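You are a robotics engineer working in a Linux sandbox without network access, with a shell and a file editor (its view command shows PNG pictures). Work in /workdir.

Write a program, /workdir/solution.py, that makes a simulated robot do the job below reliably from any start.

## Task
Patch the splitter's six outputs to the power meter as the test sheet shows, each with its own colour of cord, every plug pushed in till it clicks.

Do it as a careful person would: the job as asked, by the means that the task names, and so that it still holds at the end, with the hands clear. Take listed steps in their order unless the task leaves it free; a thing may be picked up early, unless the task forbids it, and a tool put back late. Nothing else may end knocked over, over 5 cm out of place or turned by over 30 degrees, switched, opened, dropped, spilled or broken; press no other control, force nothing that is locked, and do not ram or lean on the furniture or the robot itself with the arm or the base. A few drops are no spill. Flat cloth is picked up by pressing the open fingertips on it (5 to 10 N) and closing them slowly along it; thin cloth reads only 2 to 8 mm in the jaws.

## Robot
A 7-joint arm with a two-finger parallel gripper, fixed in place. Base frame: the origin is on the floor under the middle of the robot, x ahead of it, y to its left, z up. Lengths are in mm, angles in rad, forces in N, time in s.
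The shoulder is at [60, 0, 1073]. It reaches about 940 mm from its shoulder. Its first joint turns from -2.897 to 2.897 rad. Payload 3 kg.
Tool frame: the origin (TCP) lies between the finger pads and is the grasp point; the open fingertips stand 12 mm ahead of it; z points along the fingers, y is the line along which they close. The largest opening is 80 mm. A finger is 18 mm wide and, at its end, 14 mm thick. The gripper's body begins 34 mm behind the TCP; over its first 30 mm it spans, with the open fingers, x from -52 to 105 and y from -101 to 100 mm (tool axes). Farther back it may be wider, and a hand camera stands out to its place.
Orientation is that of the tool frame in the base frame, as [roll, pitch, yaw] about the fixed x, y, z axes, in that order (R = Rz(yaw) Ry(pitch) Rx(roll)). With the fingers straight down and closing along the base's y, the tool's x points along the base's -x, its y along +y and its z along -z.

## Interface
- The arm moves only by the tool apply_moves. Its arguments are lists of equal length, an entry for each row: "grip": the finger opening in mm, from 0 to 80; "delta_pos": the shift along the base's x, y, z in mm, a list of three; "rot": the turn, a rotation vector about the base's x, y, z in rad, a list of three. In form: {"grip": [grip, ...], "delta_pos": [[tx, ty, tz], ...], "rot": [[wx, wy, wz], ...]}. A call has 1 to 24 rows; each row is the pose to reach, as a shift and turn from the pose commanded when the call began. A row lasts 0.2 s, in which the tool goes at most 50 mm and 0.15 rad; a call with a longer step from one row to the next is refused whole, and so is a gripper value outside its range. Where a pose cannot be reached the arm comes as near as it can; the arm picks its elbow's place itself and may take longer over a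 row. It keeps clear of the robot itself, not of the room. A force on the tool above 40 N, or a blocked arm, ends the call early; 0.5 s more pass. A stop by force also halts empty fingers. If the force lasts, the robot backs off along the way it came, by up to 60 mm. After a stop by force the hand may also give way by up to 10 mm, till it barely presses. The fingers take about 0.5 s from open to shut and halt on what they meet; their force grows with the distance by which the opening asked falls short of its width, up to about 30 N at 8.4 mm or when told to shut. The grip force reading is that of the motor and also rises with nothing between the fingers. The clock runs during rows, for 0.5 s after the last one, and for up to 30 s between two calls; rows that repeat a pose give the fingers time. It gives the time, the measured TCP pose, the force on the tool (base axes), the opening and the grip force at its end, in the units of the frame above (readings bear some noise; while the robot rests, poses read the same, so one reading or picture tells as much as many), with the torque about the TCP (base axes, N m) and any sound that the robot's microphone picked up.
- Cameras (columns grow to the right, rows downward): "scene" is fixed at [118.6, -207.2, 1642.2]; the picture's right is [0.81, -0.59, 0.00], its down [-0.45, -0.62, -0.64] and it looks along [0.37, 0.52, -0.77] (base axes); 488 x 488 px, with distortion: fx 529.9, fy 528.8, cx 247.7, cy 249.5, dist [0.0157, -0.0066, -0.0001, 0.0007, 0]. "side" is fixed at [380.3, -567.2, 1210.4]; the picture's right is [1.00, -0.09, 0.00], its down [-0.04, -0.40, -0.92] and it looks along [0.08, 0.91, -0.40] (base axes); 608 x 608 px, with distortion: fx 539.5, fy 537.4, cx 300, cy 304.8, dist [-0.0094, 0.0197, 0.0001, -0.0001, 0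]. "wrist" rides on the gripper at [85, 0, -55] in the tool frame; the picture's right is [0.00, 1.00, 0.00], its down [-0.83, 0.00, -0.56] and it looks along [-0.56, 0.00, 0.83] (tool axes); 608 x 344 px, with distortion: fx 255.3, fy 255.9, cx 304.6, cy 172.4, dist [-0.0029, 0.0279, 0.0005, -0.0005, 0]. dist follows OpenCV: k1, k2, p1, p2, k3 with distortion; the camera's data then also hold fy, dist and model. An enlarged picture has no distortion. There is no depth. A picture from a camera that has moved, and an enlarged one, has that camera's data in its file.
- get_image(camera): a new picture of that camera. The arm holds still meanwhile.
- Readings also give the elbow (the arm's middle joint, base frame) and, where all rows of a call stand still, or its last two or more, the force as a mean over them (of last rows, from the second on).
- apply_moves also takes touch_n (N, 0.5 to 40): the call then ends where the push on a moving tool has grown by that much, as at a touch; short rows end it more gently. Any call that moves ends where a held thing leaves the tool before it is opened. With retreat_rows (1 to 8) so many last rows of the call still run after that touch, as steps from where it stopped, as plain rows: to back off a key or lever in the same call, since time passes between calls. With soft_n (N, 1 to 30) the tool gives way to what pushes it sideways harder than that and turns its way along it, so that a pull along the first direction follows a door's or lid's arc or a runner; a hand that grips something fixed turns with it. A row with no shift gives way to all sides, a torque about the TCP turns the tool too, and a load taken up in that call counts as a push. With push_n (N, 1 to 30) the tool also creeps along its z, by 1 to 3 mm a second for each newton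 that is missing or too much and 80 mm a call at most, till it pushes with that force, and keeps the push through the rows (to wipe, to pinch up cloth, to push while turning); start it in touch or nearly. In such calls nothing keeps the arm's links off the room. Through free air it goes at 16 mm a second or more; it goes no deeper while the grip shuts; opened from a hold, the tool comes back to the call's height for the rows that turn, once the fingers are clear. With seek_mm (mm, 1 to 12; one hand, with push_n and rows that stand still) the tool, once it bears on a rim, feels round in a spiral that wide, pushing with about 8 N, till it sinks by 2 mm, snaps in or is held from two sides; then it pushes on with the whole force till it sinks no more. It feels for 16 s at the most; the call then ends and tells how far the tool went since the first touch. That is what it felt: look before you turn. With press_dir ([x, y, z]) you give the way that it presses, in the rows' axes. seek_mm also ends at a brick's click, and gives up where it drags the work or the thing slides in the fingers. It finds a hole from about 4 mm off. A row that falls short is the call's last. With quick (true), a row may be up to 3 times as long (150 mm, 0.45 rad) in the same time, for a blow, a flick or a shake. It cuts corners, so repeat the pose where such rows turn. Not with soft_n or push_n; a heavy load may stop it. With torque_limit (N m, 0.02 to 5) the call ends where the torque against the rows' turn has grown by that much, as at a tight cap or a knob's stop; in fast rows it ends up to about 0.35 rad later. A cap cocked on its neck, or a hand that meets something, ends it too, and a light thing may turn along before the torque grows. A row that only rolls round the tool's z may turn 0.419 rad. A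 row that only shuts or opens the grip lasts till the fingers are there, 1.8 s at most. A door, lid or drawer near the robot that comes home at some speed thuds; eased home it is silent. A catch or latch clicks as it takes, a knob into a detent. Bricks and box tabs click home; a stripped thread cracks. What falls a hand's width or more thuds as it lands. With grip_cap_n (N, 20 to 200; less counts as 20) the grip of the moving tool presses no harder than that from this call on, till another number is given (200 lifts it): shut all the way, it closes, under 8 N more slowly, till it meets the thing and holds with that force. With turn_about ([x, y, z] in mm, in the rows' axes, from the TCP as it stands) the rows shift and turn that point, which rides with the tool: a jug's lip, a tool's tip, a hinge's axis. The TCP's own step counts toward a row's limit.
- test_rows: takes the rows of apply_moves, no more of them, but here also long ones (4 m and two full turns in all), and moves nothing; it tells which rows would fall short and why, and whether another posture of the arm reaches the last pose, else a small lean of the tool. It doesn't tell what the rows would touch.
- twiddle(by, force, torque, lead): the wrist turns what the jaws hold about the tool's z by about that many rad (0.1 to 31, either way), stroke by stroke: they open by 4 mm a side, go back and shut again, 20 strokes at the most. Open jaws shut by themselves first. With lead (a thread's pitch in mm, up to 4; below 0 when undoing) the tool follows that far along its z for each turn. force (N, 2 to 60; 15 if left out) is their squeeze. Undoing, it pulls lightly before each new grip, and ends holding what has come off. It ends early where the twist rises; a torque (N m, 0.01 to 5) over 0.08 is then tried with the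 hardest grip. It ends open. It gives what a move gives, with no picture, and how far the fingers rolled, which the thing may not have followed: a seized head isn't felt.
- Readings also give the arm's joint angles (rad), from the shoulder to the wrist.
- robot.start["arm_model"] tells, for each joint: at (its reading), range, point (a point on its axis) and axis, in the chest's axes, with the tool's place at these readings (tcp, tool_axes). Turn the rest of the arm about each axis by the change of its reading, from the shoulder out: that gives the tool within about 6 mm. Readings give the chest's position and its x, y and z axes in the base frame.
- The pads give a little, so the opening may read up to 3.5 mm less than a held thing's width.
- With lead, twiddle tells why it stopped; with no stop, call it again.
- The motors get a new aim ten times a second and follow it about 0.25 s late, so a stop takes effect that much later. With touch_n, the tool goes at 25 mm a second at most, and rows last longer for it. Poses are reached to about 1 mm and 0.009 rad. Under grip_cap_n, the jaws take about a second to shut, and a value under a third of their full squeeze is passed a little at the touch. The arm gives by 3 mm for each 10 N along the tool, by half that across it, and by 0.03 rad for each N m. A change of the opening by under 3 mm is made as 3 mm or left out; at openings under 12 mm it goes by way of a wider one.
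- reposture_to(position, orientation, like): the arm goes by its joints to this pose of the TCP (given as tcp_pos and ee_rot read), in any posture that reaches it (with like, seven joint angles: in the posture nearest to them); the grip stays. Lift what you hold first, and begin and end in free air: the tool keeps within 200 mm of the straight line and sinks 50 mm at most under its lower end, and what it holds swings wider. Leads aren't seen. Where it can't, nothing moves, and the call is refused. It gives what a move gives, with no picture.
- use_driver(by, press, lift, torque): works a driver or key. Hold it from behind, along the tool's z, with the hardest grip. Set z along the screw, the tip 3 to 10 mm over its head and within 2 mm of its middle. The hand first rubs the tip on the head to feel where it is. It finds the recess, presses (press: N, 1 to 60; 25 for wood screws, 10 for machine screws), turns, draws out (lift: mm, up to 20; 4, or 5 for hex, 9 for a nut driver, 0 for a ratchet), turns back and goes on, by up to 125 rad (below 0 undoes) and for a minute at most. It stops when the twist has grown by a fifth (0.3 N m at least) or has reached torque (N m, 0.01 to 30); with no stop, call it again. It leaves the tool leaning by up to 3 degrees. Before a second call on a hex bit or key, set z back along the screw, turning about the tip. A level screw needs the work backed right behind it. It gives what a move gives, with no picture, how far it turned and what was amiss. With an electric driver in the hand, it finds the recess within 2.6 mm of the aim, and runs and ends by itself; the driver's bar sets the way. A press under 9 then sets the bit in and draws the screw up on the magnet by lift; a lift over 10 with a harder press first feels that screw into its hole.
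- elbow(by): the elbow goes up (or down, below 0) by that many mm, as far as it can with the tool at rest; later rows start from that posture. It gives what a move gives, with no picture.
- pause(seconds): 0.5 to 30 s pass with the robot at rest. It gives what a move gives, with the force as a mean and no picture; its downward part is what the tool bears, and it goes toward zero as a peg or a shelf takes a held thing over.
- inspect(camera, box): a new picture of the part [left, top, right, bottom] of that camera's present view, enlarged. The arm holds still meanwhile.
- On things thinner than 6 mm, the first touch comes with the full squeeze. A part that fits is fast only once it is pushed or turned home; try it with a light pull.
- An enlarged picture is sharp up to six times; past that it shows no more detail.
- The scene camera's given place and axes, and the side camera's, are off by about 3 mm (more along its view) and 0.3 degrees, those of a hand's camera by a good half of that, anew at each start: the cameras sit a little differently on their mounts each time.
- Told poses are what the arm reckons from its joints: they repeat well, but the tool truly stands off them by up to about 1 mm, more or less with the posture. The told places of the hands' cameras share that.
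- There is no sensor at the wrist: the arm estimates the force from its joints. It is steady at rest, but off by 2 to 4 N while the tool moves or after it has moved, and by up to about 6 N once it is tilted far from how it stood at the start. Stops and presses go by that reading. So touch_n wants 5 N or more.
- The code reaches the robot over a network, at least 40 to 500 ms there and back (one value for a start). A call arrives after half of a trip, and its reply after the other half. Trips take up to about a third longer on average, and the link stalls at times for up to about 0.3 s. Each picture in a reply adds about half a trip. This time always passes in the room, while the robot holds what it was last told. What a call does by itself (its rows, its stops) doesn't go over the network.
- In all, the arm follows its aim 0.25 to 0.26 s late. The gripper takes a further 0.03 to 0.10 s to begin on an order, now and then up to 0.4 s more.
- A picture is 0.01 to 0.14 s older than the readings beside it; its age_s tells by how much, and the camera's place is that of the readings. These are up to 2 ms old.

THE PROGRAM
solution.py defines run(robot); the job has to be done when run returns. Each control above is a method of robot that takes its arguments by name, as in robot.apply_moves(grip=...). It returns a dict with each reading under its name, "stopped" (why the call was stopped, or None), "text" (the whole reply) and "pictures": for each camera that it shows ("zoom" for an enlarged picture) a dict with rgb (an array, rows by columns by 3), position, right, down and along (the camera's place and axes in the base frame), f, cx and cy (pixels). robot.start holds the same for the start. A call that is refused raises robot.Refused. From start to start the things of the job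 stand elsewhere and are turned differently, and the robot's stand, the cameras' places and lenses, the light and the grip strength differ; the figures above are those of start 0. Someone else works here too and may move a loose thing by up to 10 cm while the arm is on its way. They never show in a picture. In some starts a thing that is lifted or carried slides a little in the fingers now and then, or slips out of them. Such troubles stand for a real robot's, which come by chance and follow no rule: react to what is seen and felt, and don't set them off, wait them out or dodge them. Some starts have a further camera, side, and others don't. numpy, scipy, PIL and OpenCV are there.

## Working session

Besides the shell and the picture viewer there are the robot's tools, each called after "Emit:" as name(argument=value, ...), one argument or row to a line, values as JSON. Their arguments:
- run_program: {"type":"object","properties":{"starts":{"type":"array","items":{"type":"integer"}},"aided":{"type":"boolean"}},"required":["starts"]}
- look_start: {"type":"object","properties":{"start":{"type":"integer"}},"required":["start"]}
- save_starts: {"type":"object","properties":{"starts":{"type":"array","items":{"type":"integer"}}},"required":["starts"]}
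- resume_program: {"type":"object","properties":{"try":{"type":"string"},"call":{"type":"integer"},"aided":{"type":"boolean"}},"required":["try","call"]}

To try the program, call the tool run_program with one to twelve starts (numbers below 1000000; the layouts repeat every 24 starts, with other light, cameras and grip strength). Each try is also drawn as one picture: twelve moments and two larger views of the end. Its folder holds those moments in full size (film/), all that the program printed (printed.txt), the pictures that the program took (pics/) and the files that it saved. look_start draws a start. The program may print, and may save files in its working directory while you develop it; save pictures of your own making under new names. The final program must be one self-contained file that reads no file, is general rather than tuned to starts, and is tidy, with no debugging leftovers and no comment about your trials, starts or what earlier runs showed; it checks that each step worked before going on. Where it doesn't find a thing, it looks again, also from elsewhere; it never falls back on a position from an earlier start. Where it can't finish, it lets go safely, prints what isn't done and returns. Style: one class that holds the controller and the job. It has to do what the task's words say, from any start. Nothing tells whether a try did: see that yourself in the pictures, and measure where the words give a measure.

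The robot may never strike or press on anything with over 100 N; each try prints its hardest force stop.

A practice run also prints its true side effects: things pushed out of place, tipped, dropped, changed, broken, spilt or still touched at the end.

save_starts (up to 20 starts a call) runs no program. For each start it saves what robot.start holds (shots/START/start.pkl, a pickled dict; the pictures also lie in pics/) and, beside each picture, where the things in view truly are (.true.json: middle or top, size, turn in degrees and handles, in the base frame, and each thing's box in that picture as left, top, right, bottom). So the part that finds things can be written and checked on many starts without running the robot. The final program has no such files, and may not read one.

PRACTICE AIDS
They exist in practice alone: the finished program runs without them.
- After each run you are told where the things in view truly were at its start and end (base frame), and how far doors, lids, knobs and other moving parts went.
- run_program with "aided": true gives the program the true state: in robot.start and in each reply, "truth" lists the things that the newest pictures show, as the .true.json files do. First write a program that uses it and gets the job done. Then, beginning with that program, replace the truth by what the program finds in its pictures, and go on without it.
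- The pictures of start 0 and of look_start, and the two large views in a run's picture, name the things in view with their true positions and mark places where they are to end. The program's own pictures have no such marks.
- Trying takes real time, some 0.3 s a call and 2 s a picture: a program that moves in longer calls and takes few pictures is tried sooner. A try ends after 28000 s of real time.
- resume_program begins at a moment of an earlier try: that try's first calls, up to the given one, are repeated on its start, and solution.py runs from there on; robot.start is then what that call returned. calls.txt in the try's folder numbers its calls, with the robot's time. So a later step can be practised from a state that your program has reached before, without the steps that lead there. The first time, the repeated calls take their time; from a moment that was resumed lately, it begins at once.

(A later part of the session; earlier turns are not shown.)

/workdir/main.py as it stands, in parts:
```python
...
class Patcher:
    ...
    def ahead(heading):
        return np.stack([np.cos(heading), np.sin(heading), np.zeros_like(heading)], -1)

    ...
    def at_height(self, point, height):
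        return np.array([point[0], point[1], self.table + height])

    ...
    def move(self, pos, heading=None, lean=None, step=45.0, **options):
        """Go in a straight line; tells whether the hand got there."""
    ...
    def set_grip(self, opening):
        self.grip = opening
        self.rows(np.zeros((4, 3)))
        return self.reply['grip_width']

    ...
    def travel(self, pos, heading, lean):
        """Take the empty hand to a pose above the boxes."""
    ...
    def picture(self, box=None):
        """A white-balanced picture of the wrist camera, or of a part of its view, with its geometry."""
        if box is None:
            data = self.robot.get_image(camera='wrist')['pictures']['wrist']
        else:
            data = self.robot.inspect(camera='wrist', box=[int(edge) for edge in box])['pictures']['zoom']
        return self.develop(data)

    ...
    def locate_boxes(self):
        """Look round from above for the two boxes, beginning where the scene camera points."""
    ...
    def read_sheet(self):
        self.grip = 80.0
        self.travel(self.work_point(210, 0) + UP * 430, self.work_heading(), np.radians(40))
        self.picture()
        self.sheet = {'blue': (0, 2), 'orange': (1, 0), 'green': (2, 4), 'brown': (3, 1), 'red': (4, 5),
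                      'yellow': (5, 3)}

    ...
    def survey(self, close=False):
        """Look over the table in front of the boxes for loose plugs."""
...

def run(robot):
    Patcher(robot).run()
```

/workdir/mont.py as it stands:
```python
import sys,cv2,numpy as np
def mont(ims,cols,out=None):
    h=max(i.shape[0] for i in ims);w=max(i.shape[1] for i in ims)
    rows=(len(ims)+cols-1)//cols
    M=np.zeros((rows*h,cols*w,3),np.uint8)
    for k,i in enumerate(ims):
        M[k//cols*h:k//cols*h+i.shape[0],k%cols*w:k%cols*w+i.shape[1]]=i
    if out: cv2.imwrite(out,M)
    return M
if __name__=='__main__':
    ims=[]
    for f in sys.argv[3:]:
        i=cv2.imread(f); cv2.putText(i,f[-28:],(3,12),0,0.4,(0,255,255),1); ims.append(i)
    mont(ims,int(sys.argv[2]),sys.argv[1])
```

View /workdir/v/a.png

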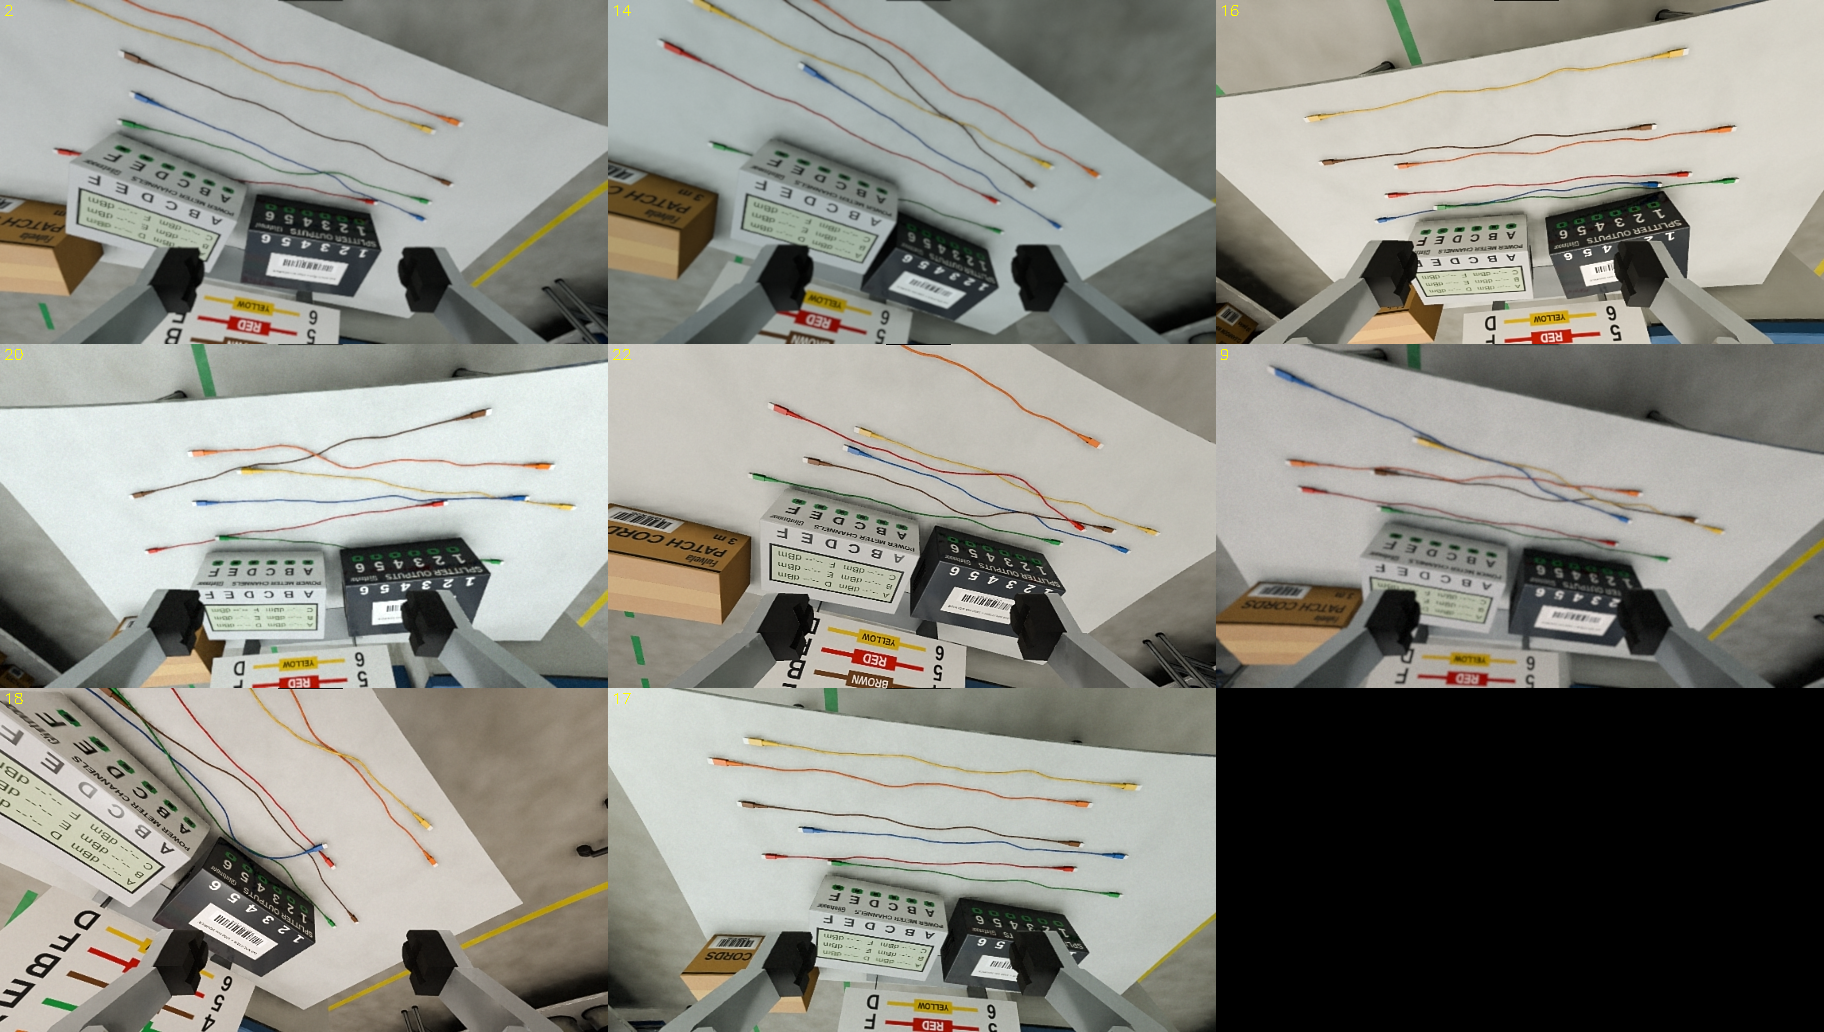

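```bash
cd /workdir; cat > exp2.py <<'E'

def run(robot):
    P = Patcher(robot)
    def pads(self):
        self.picture([160, 215, 450, 320])
        print('open', self.reply['grip_width'])
        self.set_grip(0.0)
        self.picture([254, 215, 356, 285])
        print('shut', self.reply['grip_width'])
    Patcher.calibrate_mount = pads
    P.locate_boxes()
    P.read_sheet()
    P.picture([150, 0, 460, 344])
    for box in P.boxes:
        P.grip = 80.0
        P.travel(P.at_height(box.centre - P.ahead(box.heading) * 130, 140), box.heading, np.radians(27))
        P.move(P.at_height(box.centre - P.ahead(box.heading) * 130, 45))
        P.picture([60, 0, 550, 200])
    P.survey()
E
python3 - <<'E'
s=open('/workdir/main.py').read(); s=s[:s.index('\ndef run(robot):')]
open('/workdir/solution.py','w').write(s+open('/workdir/exp2.py').read())
E
```

```text
(no output)
```

Emit:
run_program(
  starts=[2,14,20,4,25,27,29,30,31,32,33,34],
)

```text
start 2: the program ran to its end; ended at 43 s after 26 calls; force stops 0; side effects: none; picture: runs/022_start2/film.png
truly, at the start (base frame, mm): blue patch cord middle [622.0, 192.0, 742.0]; blue plug middle [666.0, 487.0, 744.0], turned -8.0 degrees; blue plug middle [579.0, -104.0, 744.0], turned 172.0 degrees; orange patch cord middle [442.0, 110.0, 742.0]; orange plug middle [443.0, 408.0, 744.0], turned 0.0 degrees; orange plug middle [442.0, -188.0, 744.0], turned 180.0 degrees; green patch cord middle [630.0, 170.0, 742.0]; green plug middle [619.0, 465.0, 744.0], turned 1.0 degrees; green plug middle [635.0, -126.0, 744.0], turned -178.0 degrees; brown patch cord middle [539.0, 182.0, 742.0]; brown plug middle [561.0, 479.0, 744.0], turned -4.0 degrees; brown plug middle [517.0, -115.0, 744.0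], turned 176.0 degrees; red patch cord middle [696.0, 57.0, 742.0]; red plug middle [660.0, 353.0, 744.0], turned 6.0 degrees; red plug middle [735.0, -239.0, 744.0], turned -173.0 degrees; yellow patch cord middle [470.0, 72.0, 742.0]
truly, at the end (base frame, mm): blue patch cord middle [622.0, 192.0, 742.0]; blue plug middle [666.0, 487.0, 744.0], turned -8.0 degrees; blue plug middle [579.0, -104.0, 744.0], turned 172.0 degrees; orange patch cord middle [442.0, 110.0, 742.0]; orange plug middle [443.0, 408.0, 744.0], turned 0.0 degrees; orange plug middle [442.0, -188.0, 744.0], turned 180.0 degrees; green patch cord middle [630.0, 170.0, 742.0]; green plug middle [619.0, 465.0, 744.0], turned 1.0 degrees; green plug middle [635.0, -126.0, 744.0], turned -178.0 degrees; brown patch cord middle [539.0, 182.0, 742.0]; brown plug middle [561.0, 479.0, 744.0], turned -4.0 degrees; brown plug middle [517.0, -115.0, 744.0], turned 176.0 degrees; red patch cord middle [696.0, 57.0, 742.0]; red plug middle [660.0, 353.0, 744.0], turned 6.0 degrees; red plug middle [735.0, -239.0, 744.0], turned -173.0 degrees; yellow patch cord middle [470.0, 72.0, 742.0]
open 80.0
shut 0.0
box [701.7 246.9 783.2] 6.2 21.8
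box [681.1 -31.3 783.5] -9.3 20.1
survey [('yellow', 471.0, 367.0, 90, 0.98), ('red', 661.0, 349.0, 93, 0.98), ('green', 636.0, -127.0, -86, 0.97), ('yellow', 470.0, -226.0, -90, 0.97), ('brown', 518.0, -116.0, -94, 0.96), ('blue', 580.0, -104.0, -98, 0.96), ('green', 620.0, 461.0, 90, 0.96), ('orange', 442.0, 404.0, 91, 0.96), ('orange', 443.0, -190.0, -89, 0.95), ('brown', 561.0, 476.0, 85, 0.95), ('red', 736.0, -240.0, -80, 0.94)]

start 14: the program ran to its end; ended at 39 s after 26 calls; force stops 0; side effects: none; picture: runs/022_start14/film.png
truly, at the start (base frame, mm): blue patch cord middle [430.0, -461.0, 742.0]; blue plug middle [727.0, -483.0, 744.0], turned -94.0 degrees; blue plug middle [133.0, -439.0, 744.0], turned 86.0 degrees; orange patch cord middle [377.0, -343.0, 742.0]; orange plug middle [675.0, -342.0, 744.0], turned -90.0 degrees; orange plug middle [79.0, -344.0, 744.0], turned 90.0 degrees; green patch cord middle [323.0, -612.0, 742.0]; green plug middle [618.0, -568.0, 744.0], turned -82.0 degrees; green plug middle [28.0, -656.0, 744.0], turned 98.0 degrees; brown patch cord middle [291.0, -385.0, 742.0]; brown plug middle [586.0, -426.0, 744.0], turned -97.0 degrees; brown plug middle [-4.0, -359.0, 744.0], turned 84.0 degrees; red patch cord middle [249.0, -505.0, 742.0]; red plug middle [548.0, -499.0, 744.0], turned -89.0 degrees; red plug middle [-49.0, -512.0, 744.0], turned 91.0 degrees; yellow patch cord middle [280.0, -401.0, 742.0]
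truly, at the end (base frame, mm): blue patch cord middle [430.0, -461.0, 742.0]; blue plug middle [727.0, -483.0, 744.0], turned -94.0 degrees; blue plug middle [133.0, -439.0, 744.0], turned 86.0 degrees; orange patch cord middle [377.0, -343.0, 742.0]; orange plug middle [675.0, -342.0, 744.0], turned -90.0 degrees; orange plug middle [79.0, -344.0, 744.0], turned 90.0 degrees; green patch cord middle [323.0, -612.0, 742.0]; green plug middle [618.0, -568.0, 744.0], turned -82.0 degrees; green plug middle [28.0, -656.0, 744.0], turned 98.0 degrees; brown patch cord middle [291.0, -385.0, 742.0]; brown plug middle [586.0, -426.0, 744.0], turned -97.0 degrees; brown plug middle [-4.0, -359.0, 744.0], turned 84.0 degrees; red patch cord middle [249.0, -505.0, 742.0]; red plug middle [548.0, -499.0, 744.0], turned -89.0 degrees; red plug middle [-49.0, -512.0, 744.0], turned 91.0 degrees; yellow patch cord middle [280.0, -401.0, 742.0]
open 80.1
shut 0.0
box [ 518.5 -626.   783.7] -90.3 18.7
box [ 228.4 -575.7  783.8] -85.2 17.9
survey [('red', 548.0, -498.0, 0, 0.97), ('orange', 79.0, -343.0, 179, 0.97), ('blue', 133.0, -438.0, 176, 0.97), ('yellow', 577.0, -374.0, 5, 0.97), ('blue', 728.0, -482.0, -5, 0.97), ('orange', 675.0, -340.0, 1, 0.97), ('yellow', -17.0, -427.0, -176, 0.97), ('brown', -4.0, -358.0, 173, 0.96), ('red', -49.0, -512.0, -178, 0.96), ('brown', 586.0, -425.0, -7, 0.96), ('green', 618.0, -569.0, 6, 0.94), ('green', 29.0, -657.0, -170, 0.93)]

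start 20: the program ran to its end; ended at 38 s after 26 calls; force stops 0; side effects: none; picture: runs/022_start20/film.png
truly, at the start (base frame, mm): blue patch cord middle [422.0, 450.0, 742.0]; blue plug middle [221.0, 671.0, 744.0], turned 43.0 degrees; blue plug middle [622.0, 229.0, 744.0], turned -138.0 degrees; orange patch cord middle [350.0, 404.0, 742.0]; orange plug middle [166.0, 636.0, 744.0], turned 39.0 degrees; orange plug middle [534.0, 176.0, 744.0], turned -135.0 degrees; green patch cord middle [497.0, 552.0, 742.0]; green plug middle [329.0, 798.0, 744.0], turned 34.0 degrees; green plug middle [667.0, 307.0, 747.0], turned -145.0 degrees; brown patch cord middle [439.0, 300.0, 742.0]; brown plug middle [195.0, 471.0, 744.0], turned 55.0 degrees; brown plug middle [684.0, 129.0, 744.0], turned -125.0 degrees; red patch cord middle [565.0, 386.0, 742.0]; red plug middle [329.0, 568.0, 744.0], turned 51.0 degrees; red plug middle [803.0, 207.0, 744.0], turned -127.0 degrees; yellow patch cord middle [338.0, 503.0, 742.0]
truly, at the end (base frame, mm): blue patch cord middle [422.0, 450.0, 742.0]; blue plug middle [221.0, 671.0, 744.0], turned 43.0 degrees; blue plug middle [622.0, 229.0, 744.0], turned -138.0 degrees; orange patch cord middle [350.0, 404.0, 742.0]; orange plug middle [166.0, 636.0, 744.0], turned 39.0 degrees; orange plug middle [534.0, 176.0, 744.0], turned -135.0 degrees; green patch cord middle [497.0, 552.0, 742.0]; green plug middle [329.0, 798.0, 744.0], turned 34.0 degrees; green plug middle [667.0, 307.0, 747.0], turned -145.0 degrees; brown patch cord middle [439.0, 300.0, 742.0]; brown plug middle [195.0, 471.0, 744.0], turned 55.0 degrees; brown plug middle [684.0, 129.0, 744.0], turned -125.0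 degrees; red patch cord middle [565.0, 386.0, 742.0]; red plug middle [329.0, 568.0, 744.0], turned 51.0 degrees; red plug middle [803.0, 207.0, 744.0], turned -127.0 degrees; yellow patch cord middle [338.0, 503.0, 742.0]
open 80.1
shut 0.0
box [433.1 592.6 783.4] 48.6 22.4
box [644.2 388.9 783.5] 41.5 20.9
survey [('yellow', 175.0, 752.0, 123, 0.97), ('blue', 622.0, 230.0, -46, 0.97), ('orange', 167.0, 636.0, 129, 0.97), ('red', 330.0, 569.0, 139, 0.97), ('orange', 533.0, 177.0, -45, 0.97), ('blue', 222.0, 670.0, 132, 0.97), ('yellow', 506.0, 257.0, -51, 0.97), ('brown', 196.0, 469.0, 145, 0.96), ('green', 668.0, 309.0, -53, 0.96), ('brown', 683.0, 129.0, -34, 0.96), ('green', 331.0, 798.0, 122, 0.93)]

start 4: the program ran to its end; ended at 40 s after 26 calls; force stops 0; side effects: none; picture: runs/022_start4/film.png
truly, at the start (base frame, mm): blue patch cord middle [430.0, 370.0, 742.0]; blue plug middle [417.0, 668.0, 744.0], turned 2.0 degrees; blue plug middle [442.0, 72.0, 744.0], turned -178.0 degrees; orange patch cord middle [328.0, 275.0, 742.0]; orange plug middle [313.0, 573.0, 744.0], turned 3.0 degrees; orange plug middle [344.0, -23.0, 744.0], turned -177.0 degrees; green patch cord middle [559.0, 355.0, 742.0]; green plug middle [602.0, 650.0, 744.0], turned -8.0 degrees; green plug middle [514.0, 60.0, 744.0], turned 173.0 degrees; brown patch cord middle [401.0, 265.0, 742.0]; brown plug middle [360.0, 560.0, 744.0], turned 8.0 degrees; brown plug middle [441.0, -31.0, 744.0], turned -172.0 degrees; red patch cord middle [518.0, 209.0, 742.0]; red plug middle [480.0, 505.0, 744.0], turned 8.0 degrees; red plug middle [563.0, -86.0, 744.0], turned -172.0 degrees; yellow patch cord middle [352.0, 395.0, 742.0]
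truly, at the end (base frame, mm): blue patch cord middle [430.0, 370.0, 742.0]; blue plug middle [417.0, 668.0, 744.0], turned 2.0 degrees; blue plug middle [442.0, 72.0, 744.0], turned -178.0 degrees; orange patch cord middle [328.0, 275.0, 742.0]; orange plug middle [313.0, 573.0, 744.0], turned 3.0 degrees; orange plug middle [344.0, -23.0, 744.0], turned -177.0 degrees; green patch cord middle [559.0, 355.0, 742.0]; green plug middle [602.0, 650.0, 744.0], turned -8.0 degrees; green plug middle [514.0, 60.0, 744.0], turned 173.0 degrees; brown patch cord middle [401.0, 265.0, 742.0]; brown plug middle [360.0, 560.0, 744.0], turned 8.0 degrees; brown plug middle [441.0, -31.0, 744.0], turned -172.0 degrees; red patch cord middle [518.0, 209.0, 742.0]; red plug middle [480.0, 505.0, 744.0], turned 8.0 degrees; red plug middle [563.0, -86.0, 744.0], turned -172.0 degrees; yellow patch cord middle [352.0, 395.0, 742.0]
open 80.0
shut 0.0
box [557.7 443.1 783.5] 4.0 26.1
box [576.  164.6 783.7] -2.5 24.7
survey [('orange', 314.0, 572.0, 93, 0.97), ('red', 483.0, 504.0, 96, 0.97), ('blue', 443.0, 73.0, -88, 0.96), ('brown', 441.0, -30.0, -83, 0.96), ('yellow', 344.0, 691.0, 92, 0.96), ('blue', 418.0, 667.0, 91, 0.96), ('yellow', 360.0, 98.0, -89, 0.95), ('orange', 345.0, -21.0, -86, 0.95), ('brown', 360.0, 559.0, 98, 0.94), ('green', 516.0, 60.0, -95, 0.93), ('green', 602.0, 648.0, 80, 0.92)]

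start 25: the program ran to its end; ended at 43 s after 27 calls; force stops 0; side effects: none; picture: runs/022_start25/film.png
truly, at the start (base frame, mm): blue patch cord middle [486.0, 446.0, 742.0]; blue plug middle [472.0, 744.0, 744.0], turned 3.0 degrees; blue plug middle [504.0, 149.0, 744.0], turned -177.0 degrees; orange patch cord middle [358.0, 189.0, 742.0]; orange plug middle [350.0, 488.0, 744.0], turned 1.0 degrees; orange plug middle [362.0, -109.0, 744.0], turned -179.0 degrees; green patch cord middle [452.0, 317.0, 742.0]; green plug middle [488.0, 612.0, 745.0], turned -12.0 degrees; green plug middle [405.0, 24.0, 744.0], turned 172.0 degrees; brown patch cord middle [443.0, 275.0, 742.0]; brown plug middle [393.0, 565.0, 744.0], turned 10.0 degrees; brown plug middle [496.0, -17.0, 744.0], turned -169.0 degrees; red patch cord middle [494.0, 382.0, 742.0]; red plug middle [539.0, 675.0, 744.0], turned -8.0 degrees; red plug middle [454.0, 89.0, 745.0], turned 172.0 degrees; yellow patch cord middle [310.0, 280.0, 742.0]
truly, at the end (base frame, mm): blue patch cord middle [486.0, 446.0, 742.0]; blue plug middle [472.0, 744.0, 744.0], turned 3.0 degrees; blue plug middle [504.0, 149.0, 744.0], turned -177.0 degrees; orange patch cord middle [358.0, 189.0, 742.0]; orange plug middle [350.0, 488.0, 744.0], turned 1.0 degrees; orange plug middle [362.0, -109.0, 744.0], turned -179.0 degrees; green patch cord middle [452.0, 317.0, 742.0]; green plug middle [488.0, 612.0, 745.0], turned -12.0 degrees; green plug middle [405.0, 24.0, 744.0], turned 172.0 degrees; brown patch cord middle [443.0, 275.0, 742.0]; brown plug middle [393.0, 565.0, 744.0], turned 10.0 degrees; brown plug middle [496.0, -17.0, 744.0], turned -169.0 degrees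; red patch cord middle [494.0, 382.0, 742.0]; red plug middle [539.0, 675.0, 744.0], turned -8.0 degrees; red plug middle [454.0, 89.0, 745.0], turned 172.0 degrees; yellow patch cord middle [310.0, 280.0, 742.0]
open 80.0
shut 0.0
box [549.9 463.7 781.2] 0.1 23.7
box [541.8 166.5 781.2] 5.0 23.7
survey [('yellow', 266.0, 577.0, 98, 0.99), ('brown', 392.0, 564.0, 99, 0.98), ('yellow', 321.0, -13.0, -101, 0.98), ('green', 403.0, 26.0, -98, 0.97), ('red', 454.0, 91.0, -97, 0.97), ('green', 489.0, 615.0, 77, 0.97), ('orange', 349.0, 485.0, 92, 0.96), ('orange', 360.0, -107.0, -89, 0.95), ('red', 540.0, 675.0, 79, 0.95), ('brown', 495.0, -16.0, -77, 0.95), ('blue', 503.0, 152.0, -86, 0.94)]

start 27: the program ran to its end; ended at 43 s after 26 calls; force stops 0; side effects: none; picture: runs/022_start27/film.png
truly, at the start (base frame, mm): blue patch cord middle [513.0, 310.0, 742.0]; blue plug middle [568.0, 603.0, 744.0], turned -11.0 degrees; blue plug middle [458.0, 17.0, 745.0], turned 169.0 degrees; orange patch cord middle [405.0, 152.0, 742.0]; orange plug middle [398.0, 450.0, 744.0], turned 1.0 degrees; orange plug middle [413.0, -146.0, 744.0], turned -179.0 degrees; green patch cord middle [580.0, 354.0, 742.0]; green plug middle [625.0, 649.0, 744.0], turned -9.0 degrees; green plug middle [535.0, 59.0, 744.0], turned 171.0 degrees; brown patch cord middle [441.0, 240.0, 742.0]; brown plug middle [443.0, 539.0, 744.0], turned 0.0 degrees; brown plug middle [439.0, -58.0, 744.0], turned 180.0 degrees; red patch cord middle [474.0, 204.0, 742.0]; red plug middle [479.0, 502.0, 744.0], turned -1.0 degrees; red plug middle [470.0, -94.0, 744.0], turned 179.0 degrees; yellow patch cord middle [323.0, 204.0, 742.0]
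truly, at the end (base frame, mm): blue patch cord middle [513.0, 310.0, 742.0]; blue plug middle [568.0, 603.0, 744.0], turned -11.0 degrees; blue plug middle [458.0, 17.0, 745.0], turned 169.0 degrees; orange patch cord middle [405.0, 152.0, 742.0]; orange plug middle [398.0, 450.0, 744.0], turned 1.0 degrees; orange plug middle [413.0, -146.0, 744.0], turned -179.0 degrees; green patch cord middle [580.0, 354.0, 742.0]; green plug middle [625.0, 649.0, 744.0], turned -9.0 degrees; green plug middle [535.0, 59.0, 744.0], turned 171.0 degrees; brown patch cord middle [441.0, 240.0, 742.0]; brown plug middle [443.0, 539.0, 744.0], turned 0.0 degrees; brown plug middle [439.0, -58.0, 744.0], turned 180.0 degrees; red patch cord middle [474.0, 204.0, 742.0]; red plug middle [479.0, 502.0, 744.0], turned -1.0 degrees; red plug middle [470.0, -94.0, 744.0], turned 179.0 degrees; yellow patch cord middle [323.0, 204.0, 742.0]
open 80.0
shut 0.0
box [616.4 436.8 780.4] -1.1 22.6
box [624.9 136.3 780.2] 0.4 23.9
survey [('yellow', 316.0, 504.0, 92, 0.99), ('red', 479.0, 503.0, 88, 0.98), ('blue', 568.0, 604.0, 79, 0.98), ('brown', 439.0, -55.0, -90, 0.98), ('blue', 457.0, 18.0, -101, 0.98), ('yellow', 330.0, -91.0, -88, 0.98), ('brown', 442.0, 539.0, 90, 0.97), ('red', 470.0, -91.0, -90, 0.97), ('orange', 397.0, 451.0, 92, 0.97), ('green', 535.0, 62.0, -97, 0.96), ('orange', 412.0, -143.0, -89, 0.95)]

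start 29: the program ran to its end; ended at 43 s after 26 calls; force stops 0; side effects: none; picture: runs/022_start29/film.png
truly, at the start (base frame, mm): blue patch cord middle [559.0, 362.0, 742.0]; blue plug middle [592.0, 655.0, 744.0], turned 3.0 degrees; blue plug middle [581.0, 71.0, 744.0], turned -160.0 degrees; orange patch cord middle [384.0, 214.0, 742.0]; orange plug middle [361.0, 512.0, 744.0], turned 4.0 degrees; orange plug middle [407.0, -83.0, 744.0], turned -176.0 degrees; green patch cord middle [588.0, 336.0, 742.0]; green plug middle [551.0, 628.0, 744.0], turned 8.0 degrees; green plug middle [601.0, 42.0, 744.0], turned -177.0 degrees; brown patch cord middle [462.0, 305.0, 742.0]; brown plug middle [461.0, 603.0, 744.0], turned 0.0 degrees; brown plug middle [464.0, 7.0, 744.0], turned -180.0 degrees; red patch cord middle [497.0, 226.0, 742.0]; red plug middle [488.0, 524.0, 744.0], turned 2.0 degrees; red plug middle [511.0, -70.0, 744.0], turned -179.0 degrees; yellow patch cord middle [413.0, 297.0, 742.0]
truly, at the end (base frame, mm): blue patch cord middle [559.0, 362.0, 742.0]; blue plug middle [592.0, 655.0, 744.0], turned 3.0 degrees; blue plug middle [581.0, 71.0, 744.0], turned -160.0 degrees; orange patch cord middle [384.0, 214.0, 742.0]; orange plug middle [361.0, 512.0, 744.0], turned 4.0 degrees; orange plug middle [407.0, -83.0, 744.0], turned -176.0 degrees; green patch cord middle [588.0, 336.0, 742.0]; green plug middle [551.0, 628.0, 744.0], turned 8.0 degrees; green plug middle [601.0, 42.0, 744.0], turned -177.0 degrees; brown patch cord middle [462.0, 305.0, 742.0]; brown plug middle [461.0, 603.0, 744.0], turned 0.0 degrees; brown plug middle [464.0, 7.0, 744.0], turned -180.0 degrees; red patch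 cord middle [497.0, 226.0, 742.0]; red plug middle [488.0, 524.0, 744.0], turned 2.0 degrees; red plug middle [511.0, -70.0, 744.0], turned -179.0 degrees; yellow patch cord middle [413.0, 297.0, 742.0]
open 80.1
shut 0.0
box [627.4 430.8 780.4] 8.1 24.3
box [653.6 125.9 779.9] 4.2 24.9
survey [('red', 489.0, 523.0, 92, 0.97), ('red', 511.0, -69.0, -88, 0.97), ('brown', 462.0, 601.0, 90, 0.96), ('yellow', 413.0, -0.0, -91, 0.96), ('brown', 464.0, 8.0, -90, 0.96), ('orange', 363.0, 510.0, 94, 0.96), ('blue', 580.0, 71.0, -70, 0.96), ('orange', 407.0, -81.0, -86, 0.95), ('yellow', 415.0, 592.0, 89, 0.95), ('green', 602.0, 43.0, -85, 0.94), ('green', 553.0, 628.0, 95, 0.93)]

start 30: the program ran to its end; ended at 41 s after 26 calls; force stops 0; side effects: none; picture: runs/022_start30/film.png
truly, at the start (base frame, mm): blue patch cord middle [579.0, -79.0, 742.0]; blue plug middle [788.0, 129.0, 745.0], turned -45.0 degrees; blue plug middle [368.0, -286.0, 744.0], turned 127.0 degrees; orange patch cord middle [417.0, -76.0, 742.0]; orange plug middle [639.0, 124.0, 744.0], turned -48.0 degrees; orange plug middle [196.0, -276.0, 744.0], turned 132.0 degrees; green patch cord middle [693.0, -93.0, 742.0]; green plug middle [907.0, 114.0, 744.0], turned -46.0 degrees; green plug middle [478.0, -300.0, 744.0], turned 134.0 degrees; brown patch cord middle [465.0, -122.0, 743.0]; brown plug middle [673.0, 90.0, 744.0], turned -42.0 degrees; brown plug middle [285.0, -356.0, 744.0], turned 139.0 degrees; red patch cord middle [520.0, -136.0, 742.0]; red plug middle [761.0, 38.0, 744.0], turned -55.0 degrees; red plug middle [277.0, -307.0, 744.0], turned 128.0 degrees; yellow patch cord middle [634.0, 6.0, 742.0]
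truly, at the end (base frame, mm): blue patch cord middle [579.0, -79.0, 742.0]; blue plug middle [788.0, 129.0, 745.0], turned -45.0 degrees; blue plug middle [368.0, -286.0, 744.0], turned 127.0 degrees; orange patch cord middle [417.0, -76.0, 742.0]; orange plug middle [639.0, 124.0, 744.0], turned -48.0 degrees; orange plug middle [196.0, -276.0, 744.0], turned 132.0 degrees; green patch cord middle [693.0, -93.0, 742.0]; green plug middle [907.0, 114.0, 744.0], turned -46.0 degrees; green plug middle [478.0, -300.0, 744.0], turned 134.0 degrees; brown patch cord middle [465.0, -122.0, 743.0]; brown plug middle [673.0, 90.0, 744.0], turned -42.0 degrees; brown plug middle [285.0, -356.0, 744.0], turned 139.0 degrees; red patch cord middle [520.0, -136.0, 742.0]; red plug middle [761.0, 38.0, 744.0], turned -55.0 degrees; red plug middle [277.0, -307.0, 744.0], turned 128.0 degrees; yellow patch cord middle [634.0, 6.0, 742.0]
open 79.9
shut 0.0
box [715.3 -74.3 781.5] -45.7 19.7
box [ 538.4 -295.1  781.4] -53.0 16.5
survey [('blue', 789.0, 130.0, 43, 0.97), ('blue', 369.0, -283.0, -143, 0.97), ('yellow', 876.0, 181.0, 35, 0.97), ('red', 278.0, -305.0, -142, 0.97), ('green', 481.0, -298.0, -134, 0.96), ('yellow', 395.0, -165.0, -142, 0.96), ('orange', 638.0, 126.0, 43, 0.96), ('red', 761.0, 40.0, 35, 0.95), ('orange', 197.0, -273.0, -138, 0.94), ('brown', 287.0, -354.0, -130, 0.93), ('brown', 672.0, 90.0, 48, 0.93)]

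start 31: the program ran to its end; ended at 40 s after 26 calls; force stops 0; side effects: none; picture: runs/022_start31/film.png
truly, at the start (base frame, mm): blue patch cord middle [650.0, 341.0, 742.0]; blue plug middle [655.0, 638.0, 744.0], turned 0.0 degrees; blue plug middle [651.0, 44.0, 744.0], turned 175.0 degrees; orange patch cord middle [454.0, 66.0, 742.0]; orange plug middle [450.0, 364.0, 744.0], turned 1.0 degrees; orange plug middle [458.0, -232.0, 744.0], turned -179.0 degrees; green patch cord middle [659.0, 268.0, 742.0]; green plug middle [694.0, 563.0, 744.0], turned -7.0 degrees; green plug middle [623.0, -28.0, 744.0], turned 173.0 degrees; brown patch cord middle [547.0, 140.0, 742.0]; brown plug middle [534.0, 437.0, 744.0], turned 2.0 degrees; brown plug middle [560.0, -156.0, 744.0], turned -180.0 degrees; red patch cord middle [574.0, 214.0, 742.0]; red plug middle [575.0, 504.0, 744.0], turned -9.0 degrees; red plug middle [580.0, -80.0, 744.0], turned -179.0 degrees; yellow patch cord middle [581.0, 220.0, 742.0]
truly, at the end (base frame, mm): blue patch cord middle [650.0, 341.0, 742.0]; blue plug middle [655.0, 638.0, 744.0], turned 0.0 degrees; blue plug middle [651.0, 44.0, 744.0], turned 175.0 degrees; orange patch cord middle [454.0, 66.0, 742.0]; orange plug middle [450.0, 364.0, 744.0], turned 1.0 degrees; orange plug middle [458.0, -232.0, 744.0], turned -179.0 degrees; green patch cord middle [659.0, 268.0, 742.0]; green plug middle [694.0, 563.0, 744.0], turned -7.0 degrees; green plug middle [623.0, -28.0, 744.0], turned 173.0 degrees; brown patch cord middle [547.0, 140.0, 742.0]; brown plug middle [534.0, 437.0, 744.0], turned 2.0 degrees; brown plug middle [560.0, -156.0, 744.0], turned -180.0 degrees; red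 patch cord middle [574.0, 214.0, 742.0]; red plug middle [575.0, 504.0, 744.0], turned -9.0 degrees; red plug middle [580.0, -80.0, 744.0], turned -179.0 degrees; yellow patch cord middle [581.0, 220.0, 742.0]
open 79.9
shut 0.0
box [682.9 378.  780. ] -8.4 21.5
box [691.2  78.9 780.4] -3.0 22.9
survey [('red', 575.0, 502.0, 80, 0.98), ('brown', 534.0, 435.0, 92, 0.98), ('orange', 450.0, 361.0, 91, 0.97), ('yellow', 617.0, 512.0, 82, 0.97), ('blue', 652.0, 45.0, -92, 0.97), ('brown', 561.0, -156.0, -88, 0.97), ('red', 580.0, -79.0, -89, 0.97), ('green', 694.0, 562.0, 82, 0.97), ('blue', 655.0, 636.0, 88, 0.96), ('orange', 458.0, -231.0, -89, 0.96), ('yellow', 538.0, -74.0, -97, 0.96), ('green', 623.0, -27.0, -96, 0.94)]

start 32: the program ran to its end; ended at 36 s after 26 calls; force stops 0; side effects: none; picture: runs/022_start32/film.png
truly, at the start (base frame, mm): blue patch cord middle [550.0, 370.0, 742.0]; blue plug middle [587.0, 666.0, 744.0], turned -7.0 degrees; blue plug middle [513.0, 74.0, 744.0], turned 173.0 degrees; orange patch cord middle [417.0, 191.0, 742.0]; orange plug middle [386.0, 485.0, 744.0], turned 5.0 degrees; orange plug middle [442.0, -103.0, 744.0], turned -174.0 degrees; green patch cord middle [593.0, 330.0, 742.0]; green plug middle [618.0, 627.0, 744.0], turned -5.0 degrees; green plug middle [568.0, 33.0, 744.0], turned 175.0 degrees; brown patch cord middle [471.0, 240.0, 743.0]; brown plug middle [475.0, 526.0, 744.0], turned -17.0 degrees; brown plug middle [484.0, -51.0, 744.0], turned -179.0 degrees; red patch cord middle [475.0, 152.0, 742.0]; red plug middle [485.0, 447.0, 744.0], turned -4.0 degrees; red plug middle [471.0, -143.0, 744.0], turned 179.0 degrees; yellow patch cord middle [424.0, 316.0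, 742.0]
truly, at the end (base frame, mm): blue patch cord middle [550.0, 370.0, 742.0]; blue plug middle [587.0, 666.0, 744.0], turned -7.0 degrees; blue plug middle [513.0, 74.0, 744.0], turned 173.0 degrees; orange patch cord middle [417.0, 191.0, 742.0]; orange plug middle [386.0, 485.0, 744.0], turned 5.0 degrees; orange plug middle [442.0, -103.0, 744.0], turned -174.0 degrees; green patch cord middle [593.0, 330.0, 742.0]; green plug middle [618.0, 627.0, 744.0], turned -5.0 degrees; green plug middle [568.0, 33.0, 744.0], turned 175.0 degrees; brown patch cord middle [471.0, 240.0, 743.0]; brown plug middle [475.0, 526.0, 744.0], turned -17.0 degrees; brown plug middle [484.0, -51.0, 744.0], turned -179.0 degrees; red patch cord middle [475.0, 152.0, 742.0]; red plug middle [485.0, 447.0, 744.0], turned -4.0 degrees; red plug middle [471.0, -143.0, 744.0], turned 179.0 degrees; yellow patch cord middle [424.0, 316.0, 742.0]
open 80.1
shut 0.0
box [612.3 428.6 782.6] -0.4 20.6
box [635.6 139.7 782.4] -4.7 19.4
survey [('yellow', 418.0, 16.0, -94, 0.98), ('yellow', 409.0, 612.0, 91, 0.98), ('red', 483.0, 445.0, 85, 0.98), ('orange', 383.0, 484.0, 96, 0.97), ('red', 469.0, -145.0, -90, 0.97), ('blue', 512.0, 71.0, -96, 0.97), ('brown', 472.0, 524.0, 73, 0.96), ('orange', 441.0, -105.0, -84, 0.96), ('green', 567.0, 32.0, -94, 0.95), ('green', 618.0, 624.0, 83, 0.94), ('brown', 483.0, -52.0, -88, 0.94)]

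start 33: the program ran to its end; ended at 38 s after 26 calls; force stops 0; side effects: none; picture: runs/022_start33/film.png
truly, at the start (base frame, mm): blue patch cord middle [385.0, 373.0, 743.0]; blue plug middle [230.0, 625.0, 744.0], turned 34.0 degrees; blue plug middle [540.0, 118.0, 744.0], turned -148.0 degrees; orange patch cord middle [423.0, 386.0, 742.0]; orange plug middle [194.0, 578.0, 744.0], turned 49.0 degrees; orange plug middle [654.0, 199.0, 744.0], turned -130.0 degrees; green patch cord middle [401.0, 566.0, 742.0]; green plug middle [197.0, 783.0, 744.0], turned 43.0 degrees; green plug middle [606.0, 349.0, 744.0], turned -137.0 degrees; brown patch cord middle [333.0, 494.0, 742.0]; brown plug middle [120.0, 701.0, 745.0], turned 45.0 degrees; brown plug middle [549.0, 289.0, 745.0], turned -134.0 degrees; red patch cord middle [484.0, 455.0, 742.0]; red plug middle [278.0, 671.0, 744.0], turned 44.0 degrees; red plug middle [690.0, 240.0, 744.0], turned -136.0 degrees; yellow patch cord middle [262.0, 527.0, 742.0]
truly, at the end (base frame, mm): blue patch cord middle [385.0, 373.0, 743.0]; blue plug middle [230.0, 625.0, 744.0], turned 34.0 degrees; blue plug middle [540.0, 118.0, 744.0], turned -148.0 degrees; orange patch cord middle [423.0, 386.0, 742.0]; orange plug middle [194.0, 578.0, 744.0], turned 49.0 degrees; orange plug middle [654.0, 199.0, 744.0], turned -130.0 degrees; green patch cord middle [401.0, 566.0, 742.0]; green plug middle [197.0, 783.0, 744.0], turned 43.0 degrees; green plug middle [606.0, 349.0, 744.0], turned -137.0 degrees; brown patch cord middle [333.0, 494.0, 742.0]; brown plug middle [120.0, 701.0, 745.0], turned 45.0 degrees; brown plug middle [549.0, 289.0, 745.0], turned -134.0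 degrees; red patch cord middle [484.0, 455.0, 742.0]; red plug middle [278.0, 671.0, 744.0], turned 44.0 degrees; red plug middle [690.0, 240.0, 744.0], turned -136.0 degrees; yellow patch cord middle [262.0, 527.0, 742.0]
open 79.9
shut 0.0
box [347.4 670.5 784.2] 44.3 19.4
box [550.2 459.7 783.6] 41.7 20.7
survey [('blue', 541.0, 118.0, -59, 0.97), ('red', 282.0, 670.0, 133, 0.97), ('blue', 231.0, 623.0, 125, 0.96), ('yellow', 82.0, 760.0, 128, 0.96), ('yellow', 447.0, 295.0, -54, 0.95), ('green', 606.0, 350.0, -45, 0.95), ('brown', 121.0, 697.0, 135, 0.95), ('orange', 657.0, 199.0, -37, 0.95), ('orange', 196.0, 575.0, 140, 0.94), ('green', 199.0, 783.0, 133, 0.94), ('brown', 551.0, 289.0, -45, 0.87)]

start 34: the program ran to its end; ended at 36 s after 26 calls; force stops 0; side effects: none; picture: runs/022_start34/film.png
truly, at the start (base frame, mm): blue patch cord middle [481.0, 466.0, 742.0]; blue plug middle [497.0, 758.0, 744.0], turned -1.0 degrees; blue plug middle [455.0, 178.0, 744.0], turned -173.0 degrees; orange patch cord middle [437.0, 241.0, 742.0]; orange plug middle [399.0, 537.0, 744.0], turned 7.0 degrees; orange plug middle [475.0, -55.0, 744.0], turned -173.0 degrees; green patch cord middle [558.0, 307.0, 742.0]; green plug middle [569.0, 605.0, 744.0], turned -2.0 degrees; green plug middle [547.0, 9.0, 744.0], turned 178.0 degrees; brown patch cord middle [539.0, 416.0, 742.0]; brown plug middle [534.0, 714.0, 744.0], turned 2.0 degrees; brown plug middle [541.0, 117.0, 744.0], turned -176.0 degrees; red patch cord middle [487.0, 345.0, 743.0]; red plug middle [491.0, 642.0, 745.0], turned 1.0 degrees; red plug middle [479.0, 49.0, 744.0], turned -174.0 degrees; yellow patch cord middle [357.0, 352.0, 742.0]
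truly, at the end (base frame, mm): blue patch cord middle [481.0, 466.0, 742.0]; blue plug middle [497.0, 758.0, 744.0], turned -1.0 degrees; blue plug middle [455.0, 178.0, 744.0], turned -173.0 degrees; orange patch cord middle [437.0, 241.0, 742.0]; orange plug middle [399.0, 537.0, 744.0], turned 7.0 degrees; orange plug middle [475.0, -55.0, 744.0], turned -173.0 degrees; green patch cord middle [558.0, 307.0, 742.0]; green plug middle [569.0, 605.0, 744.0], turned -2.0 degrees; green plug middle [547.0, 9.0, 744.0], turned 178.0 degrees; brown patch cord middle [539.0, 416.0, 742.0]; brown plug middle [534.0, 714.0, 744.0], turned 2.0 degrees; brown plug middle [541.0, 117.0, 744.0], turned -176.0 degrees; red patch cord middle [487.0, 345.0, 743.0]; red plug middle [491.0, 642.0, 745.0], turned 1.0 degrees; red plug middle [479.0, 49.0, 744.0], turned -174.0 degrees; yellow patch cord middle [357.0, 352.0, 742.0]
open 80.0
shut 0.0
box [610.  534.  781.6] -3.9 22.1
box [622.7 231.1 781.8] 0.9 21.3
survey [('yellow', 312.0, 646.0, 99, 0.98), ('blue', 498.0, 757.0, 88, 0.98), ('orange', 399.0, 537.0, 97, 0.97), ('green', 570.0, 604.0, 85, 0.97), ('blue', 454.0, 179.0, -84, 0.97), ('red', 478.0, 50.0, -83, 0.96), ('red', 490.0, 643.0, 91, 0.96), ('yellow', 402.0, 60.0, -81, 0.96), ('green', 546.0, 10.0, -91, 0.95), ('orange', 474.0, -53.0, -83, 0.94), ('brown', 539.0, 118.0, -86, 0.93), ('brown', 534.0, 713.0, 91, 0.91)]
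```

```bash
cd /workdir; ls runs/022_start2/pics | grep png | tr '\n' ' '; python3 - <<'E'
import glob,cv2
from mont import mont
ims=[]
for s,k in ((2,1),(14,1),(20,0),(4,0)):
    fs=sorted(glob.glob(f'runs/022_start{s}/pics/*zoom.png')); im=cv2.imread(fs[3+k]); print(im.shape); ims.append(cv2.rotate(im,cv2.ROTATE_180))
mont(ims,2,'v/a.png')
E
```

```text
000_scene.png 000_side.png 000_wrist.png 002_wrist.png 003_zoom.png 005_zoom.png 008_wrist.png 010_wrist.png 013_wrist.png 014_zoom.png 018_zoom.png 023_zoom.png 027_wrist.png 030_wrist.png 033_wrist.png (346, 608, 3)
(346, 608, 3)
(346, 608, 3)
(346, 608, 3)
```

View /workdir/v/a.png

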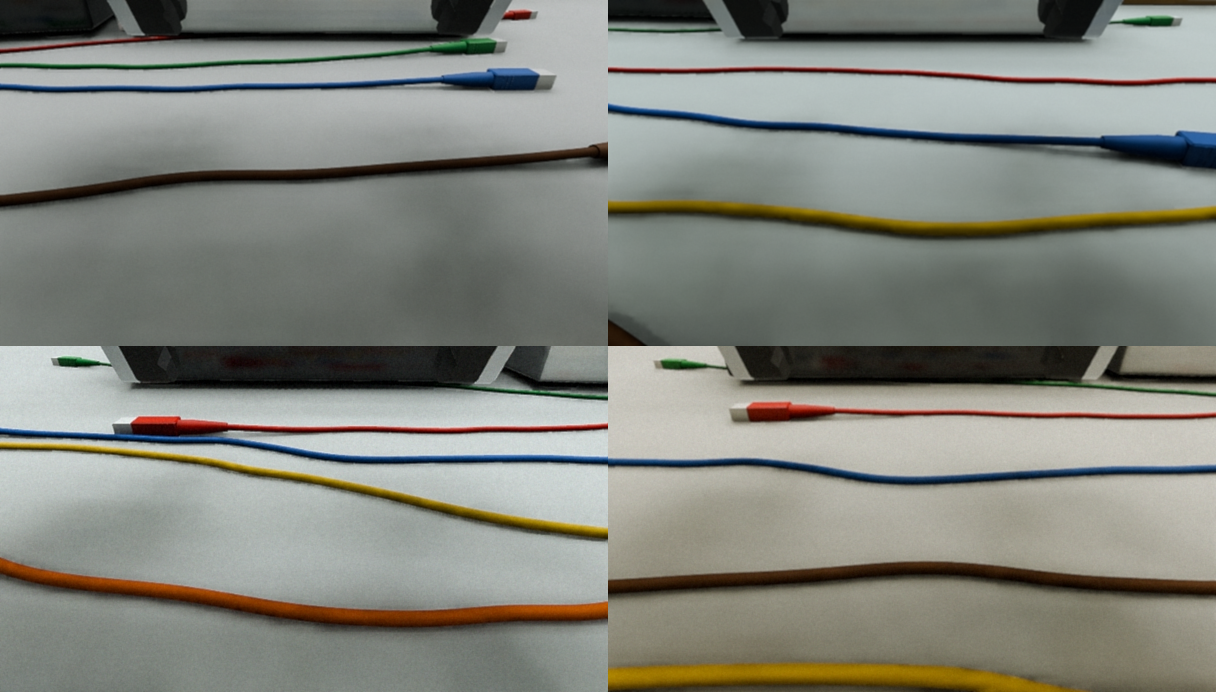

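```bash
cd /workdir; python3 - <<'E'
import glob,cv2
from mont import mont
ims=[]
for s in (2,14,20,27,30,33):
    fs=sorted(glob.glob(f'runs/022_start{s}/pics/*zoom.png'))
    ims+= [cv2.imread(fs[0]),cv2.imread(fs[1])]
print([i.shape for i in ims[:2]])
ims=[cv2.resize(i,(608,346)) for i in ims]
mont(ims[:8],2,'v/a.png')
E
cat runs/022_start2/pics/003_zoom.json
```

```text
[(346, 608, 3), (346, 608, 3)]
{"position": [356.0, 106.0, 1178.3], "right": [-0.3378, 0.9412, 0.0024], "down": [0.7788, 0.2782, 0.5623], "along": [0.5286, 0.1918, -0.827], "f": 536.5, "cx": 302.8, "cy": -14.6, "age_s": 0.019}
```

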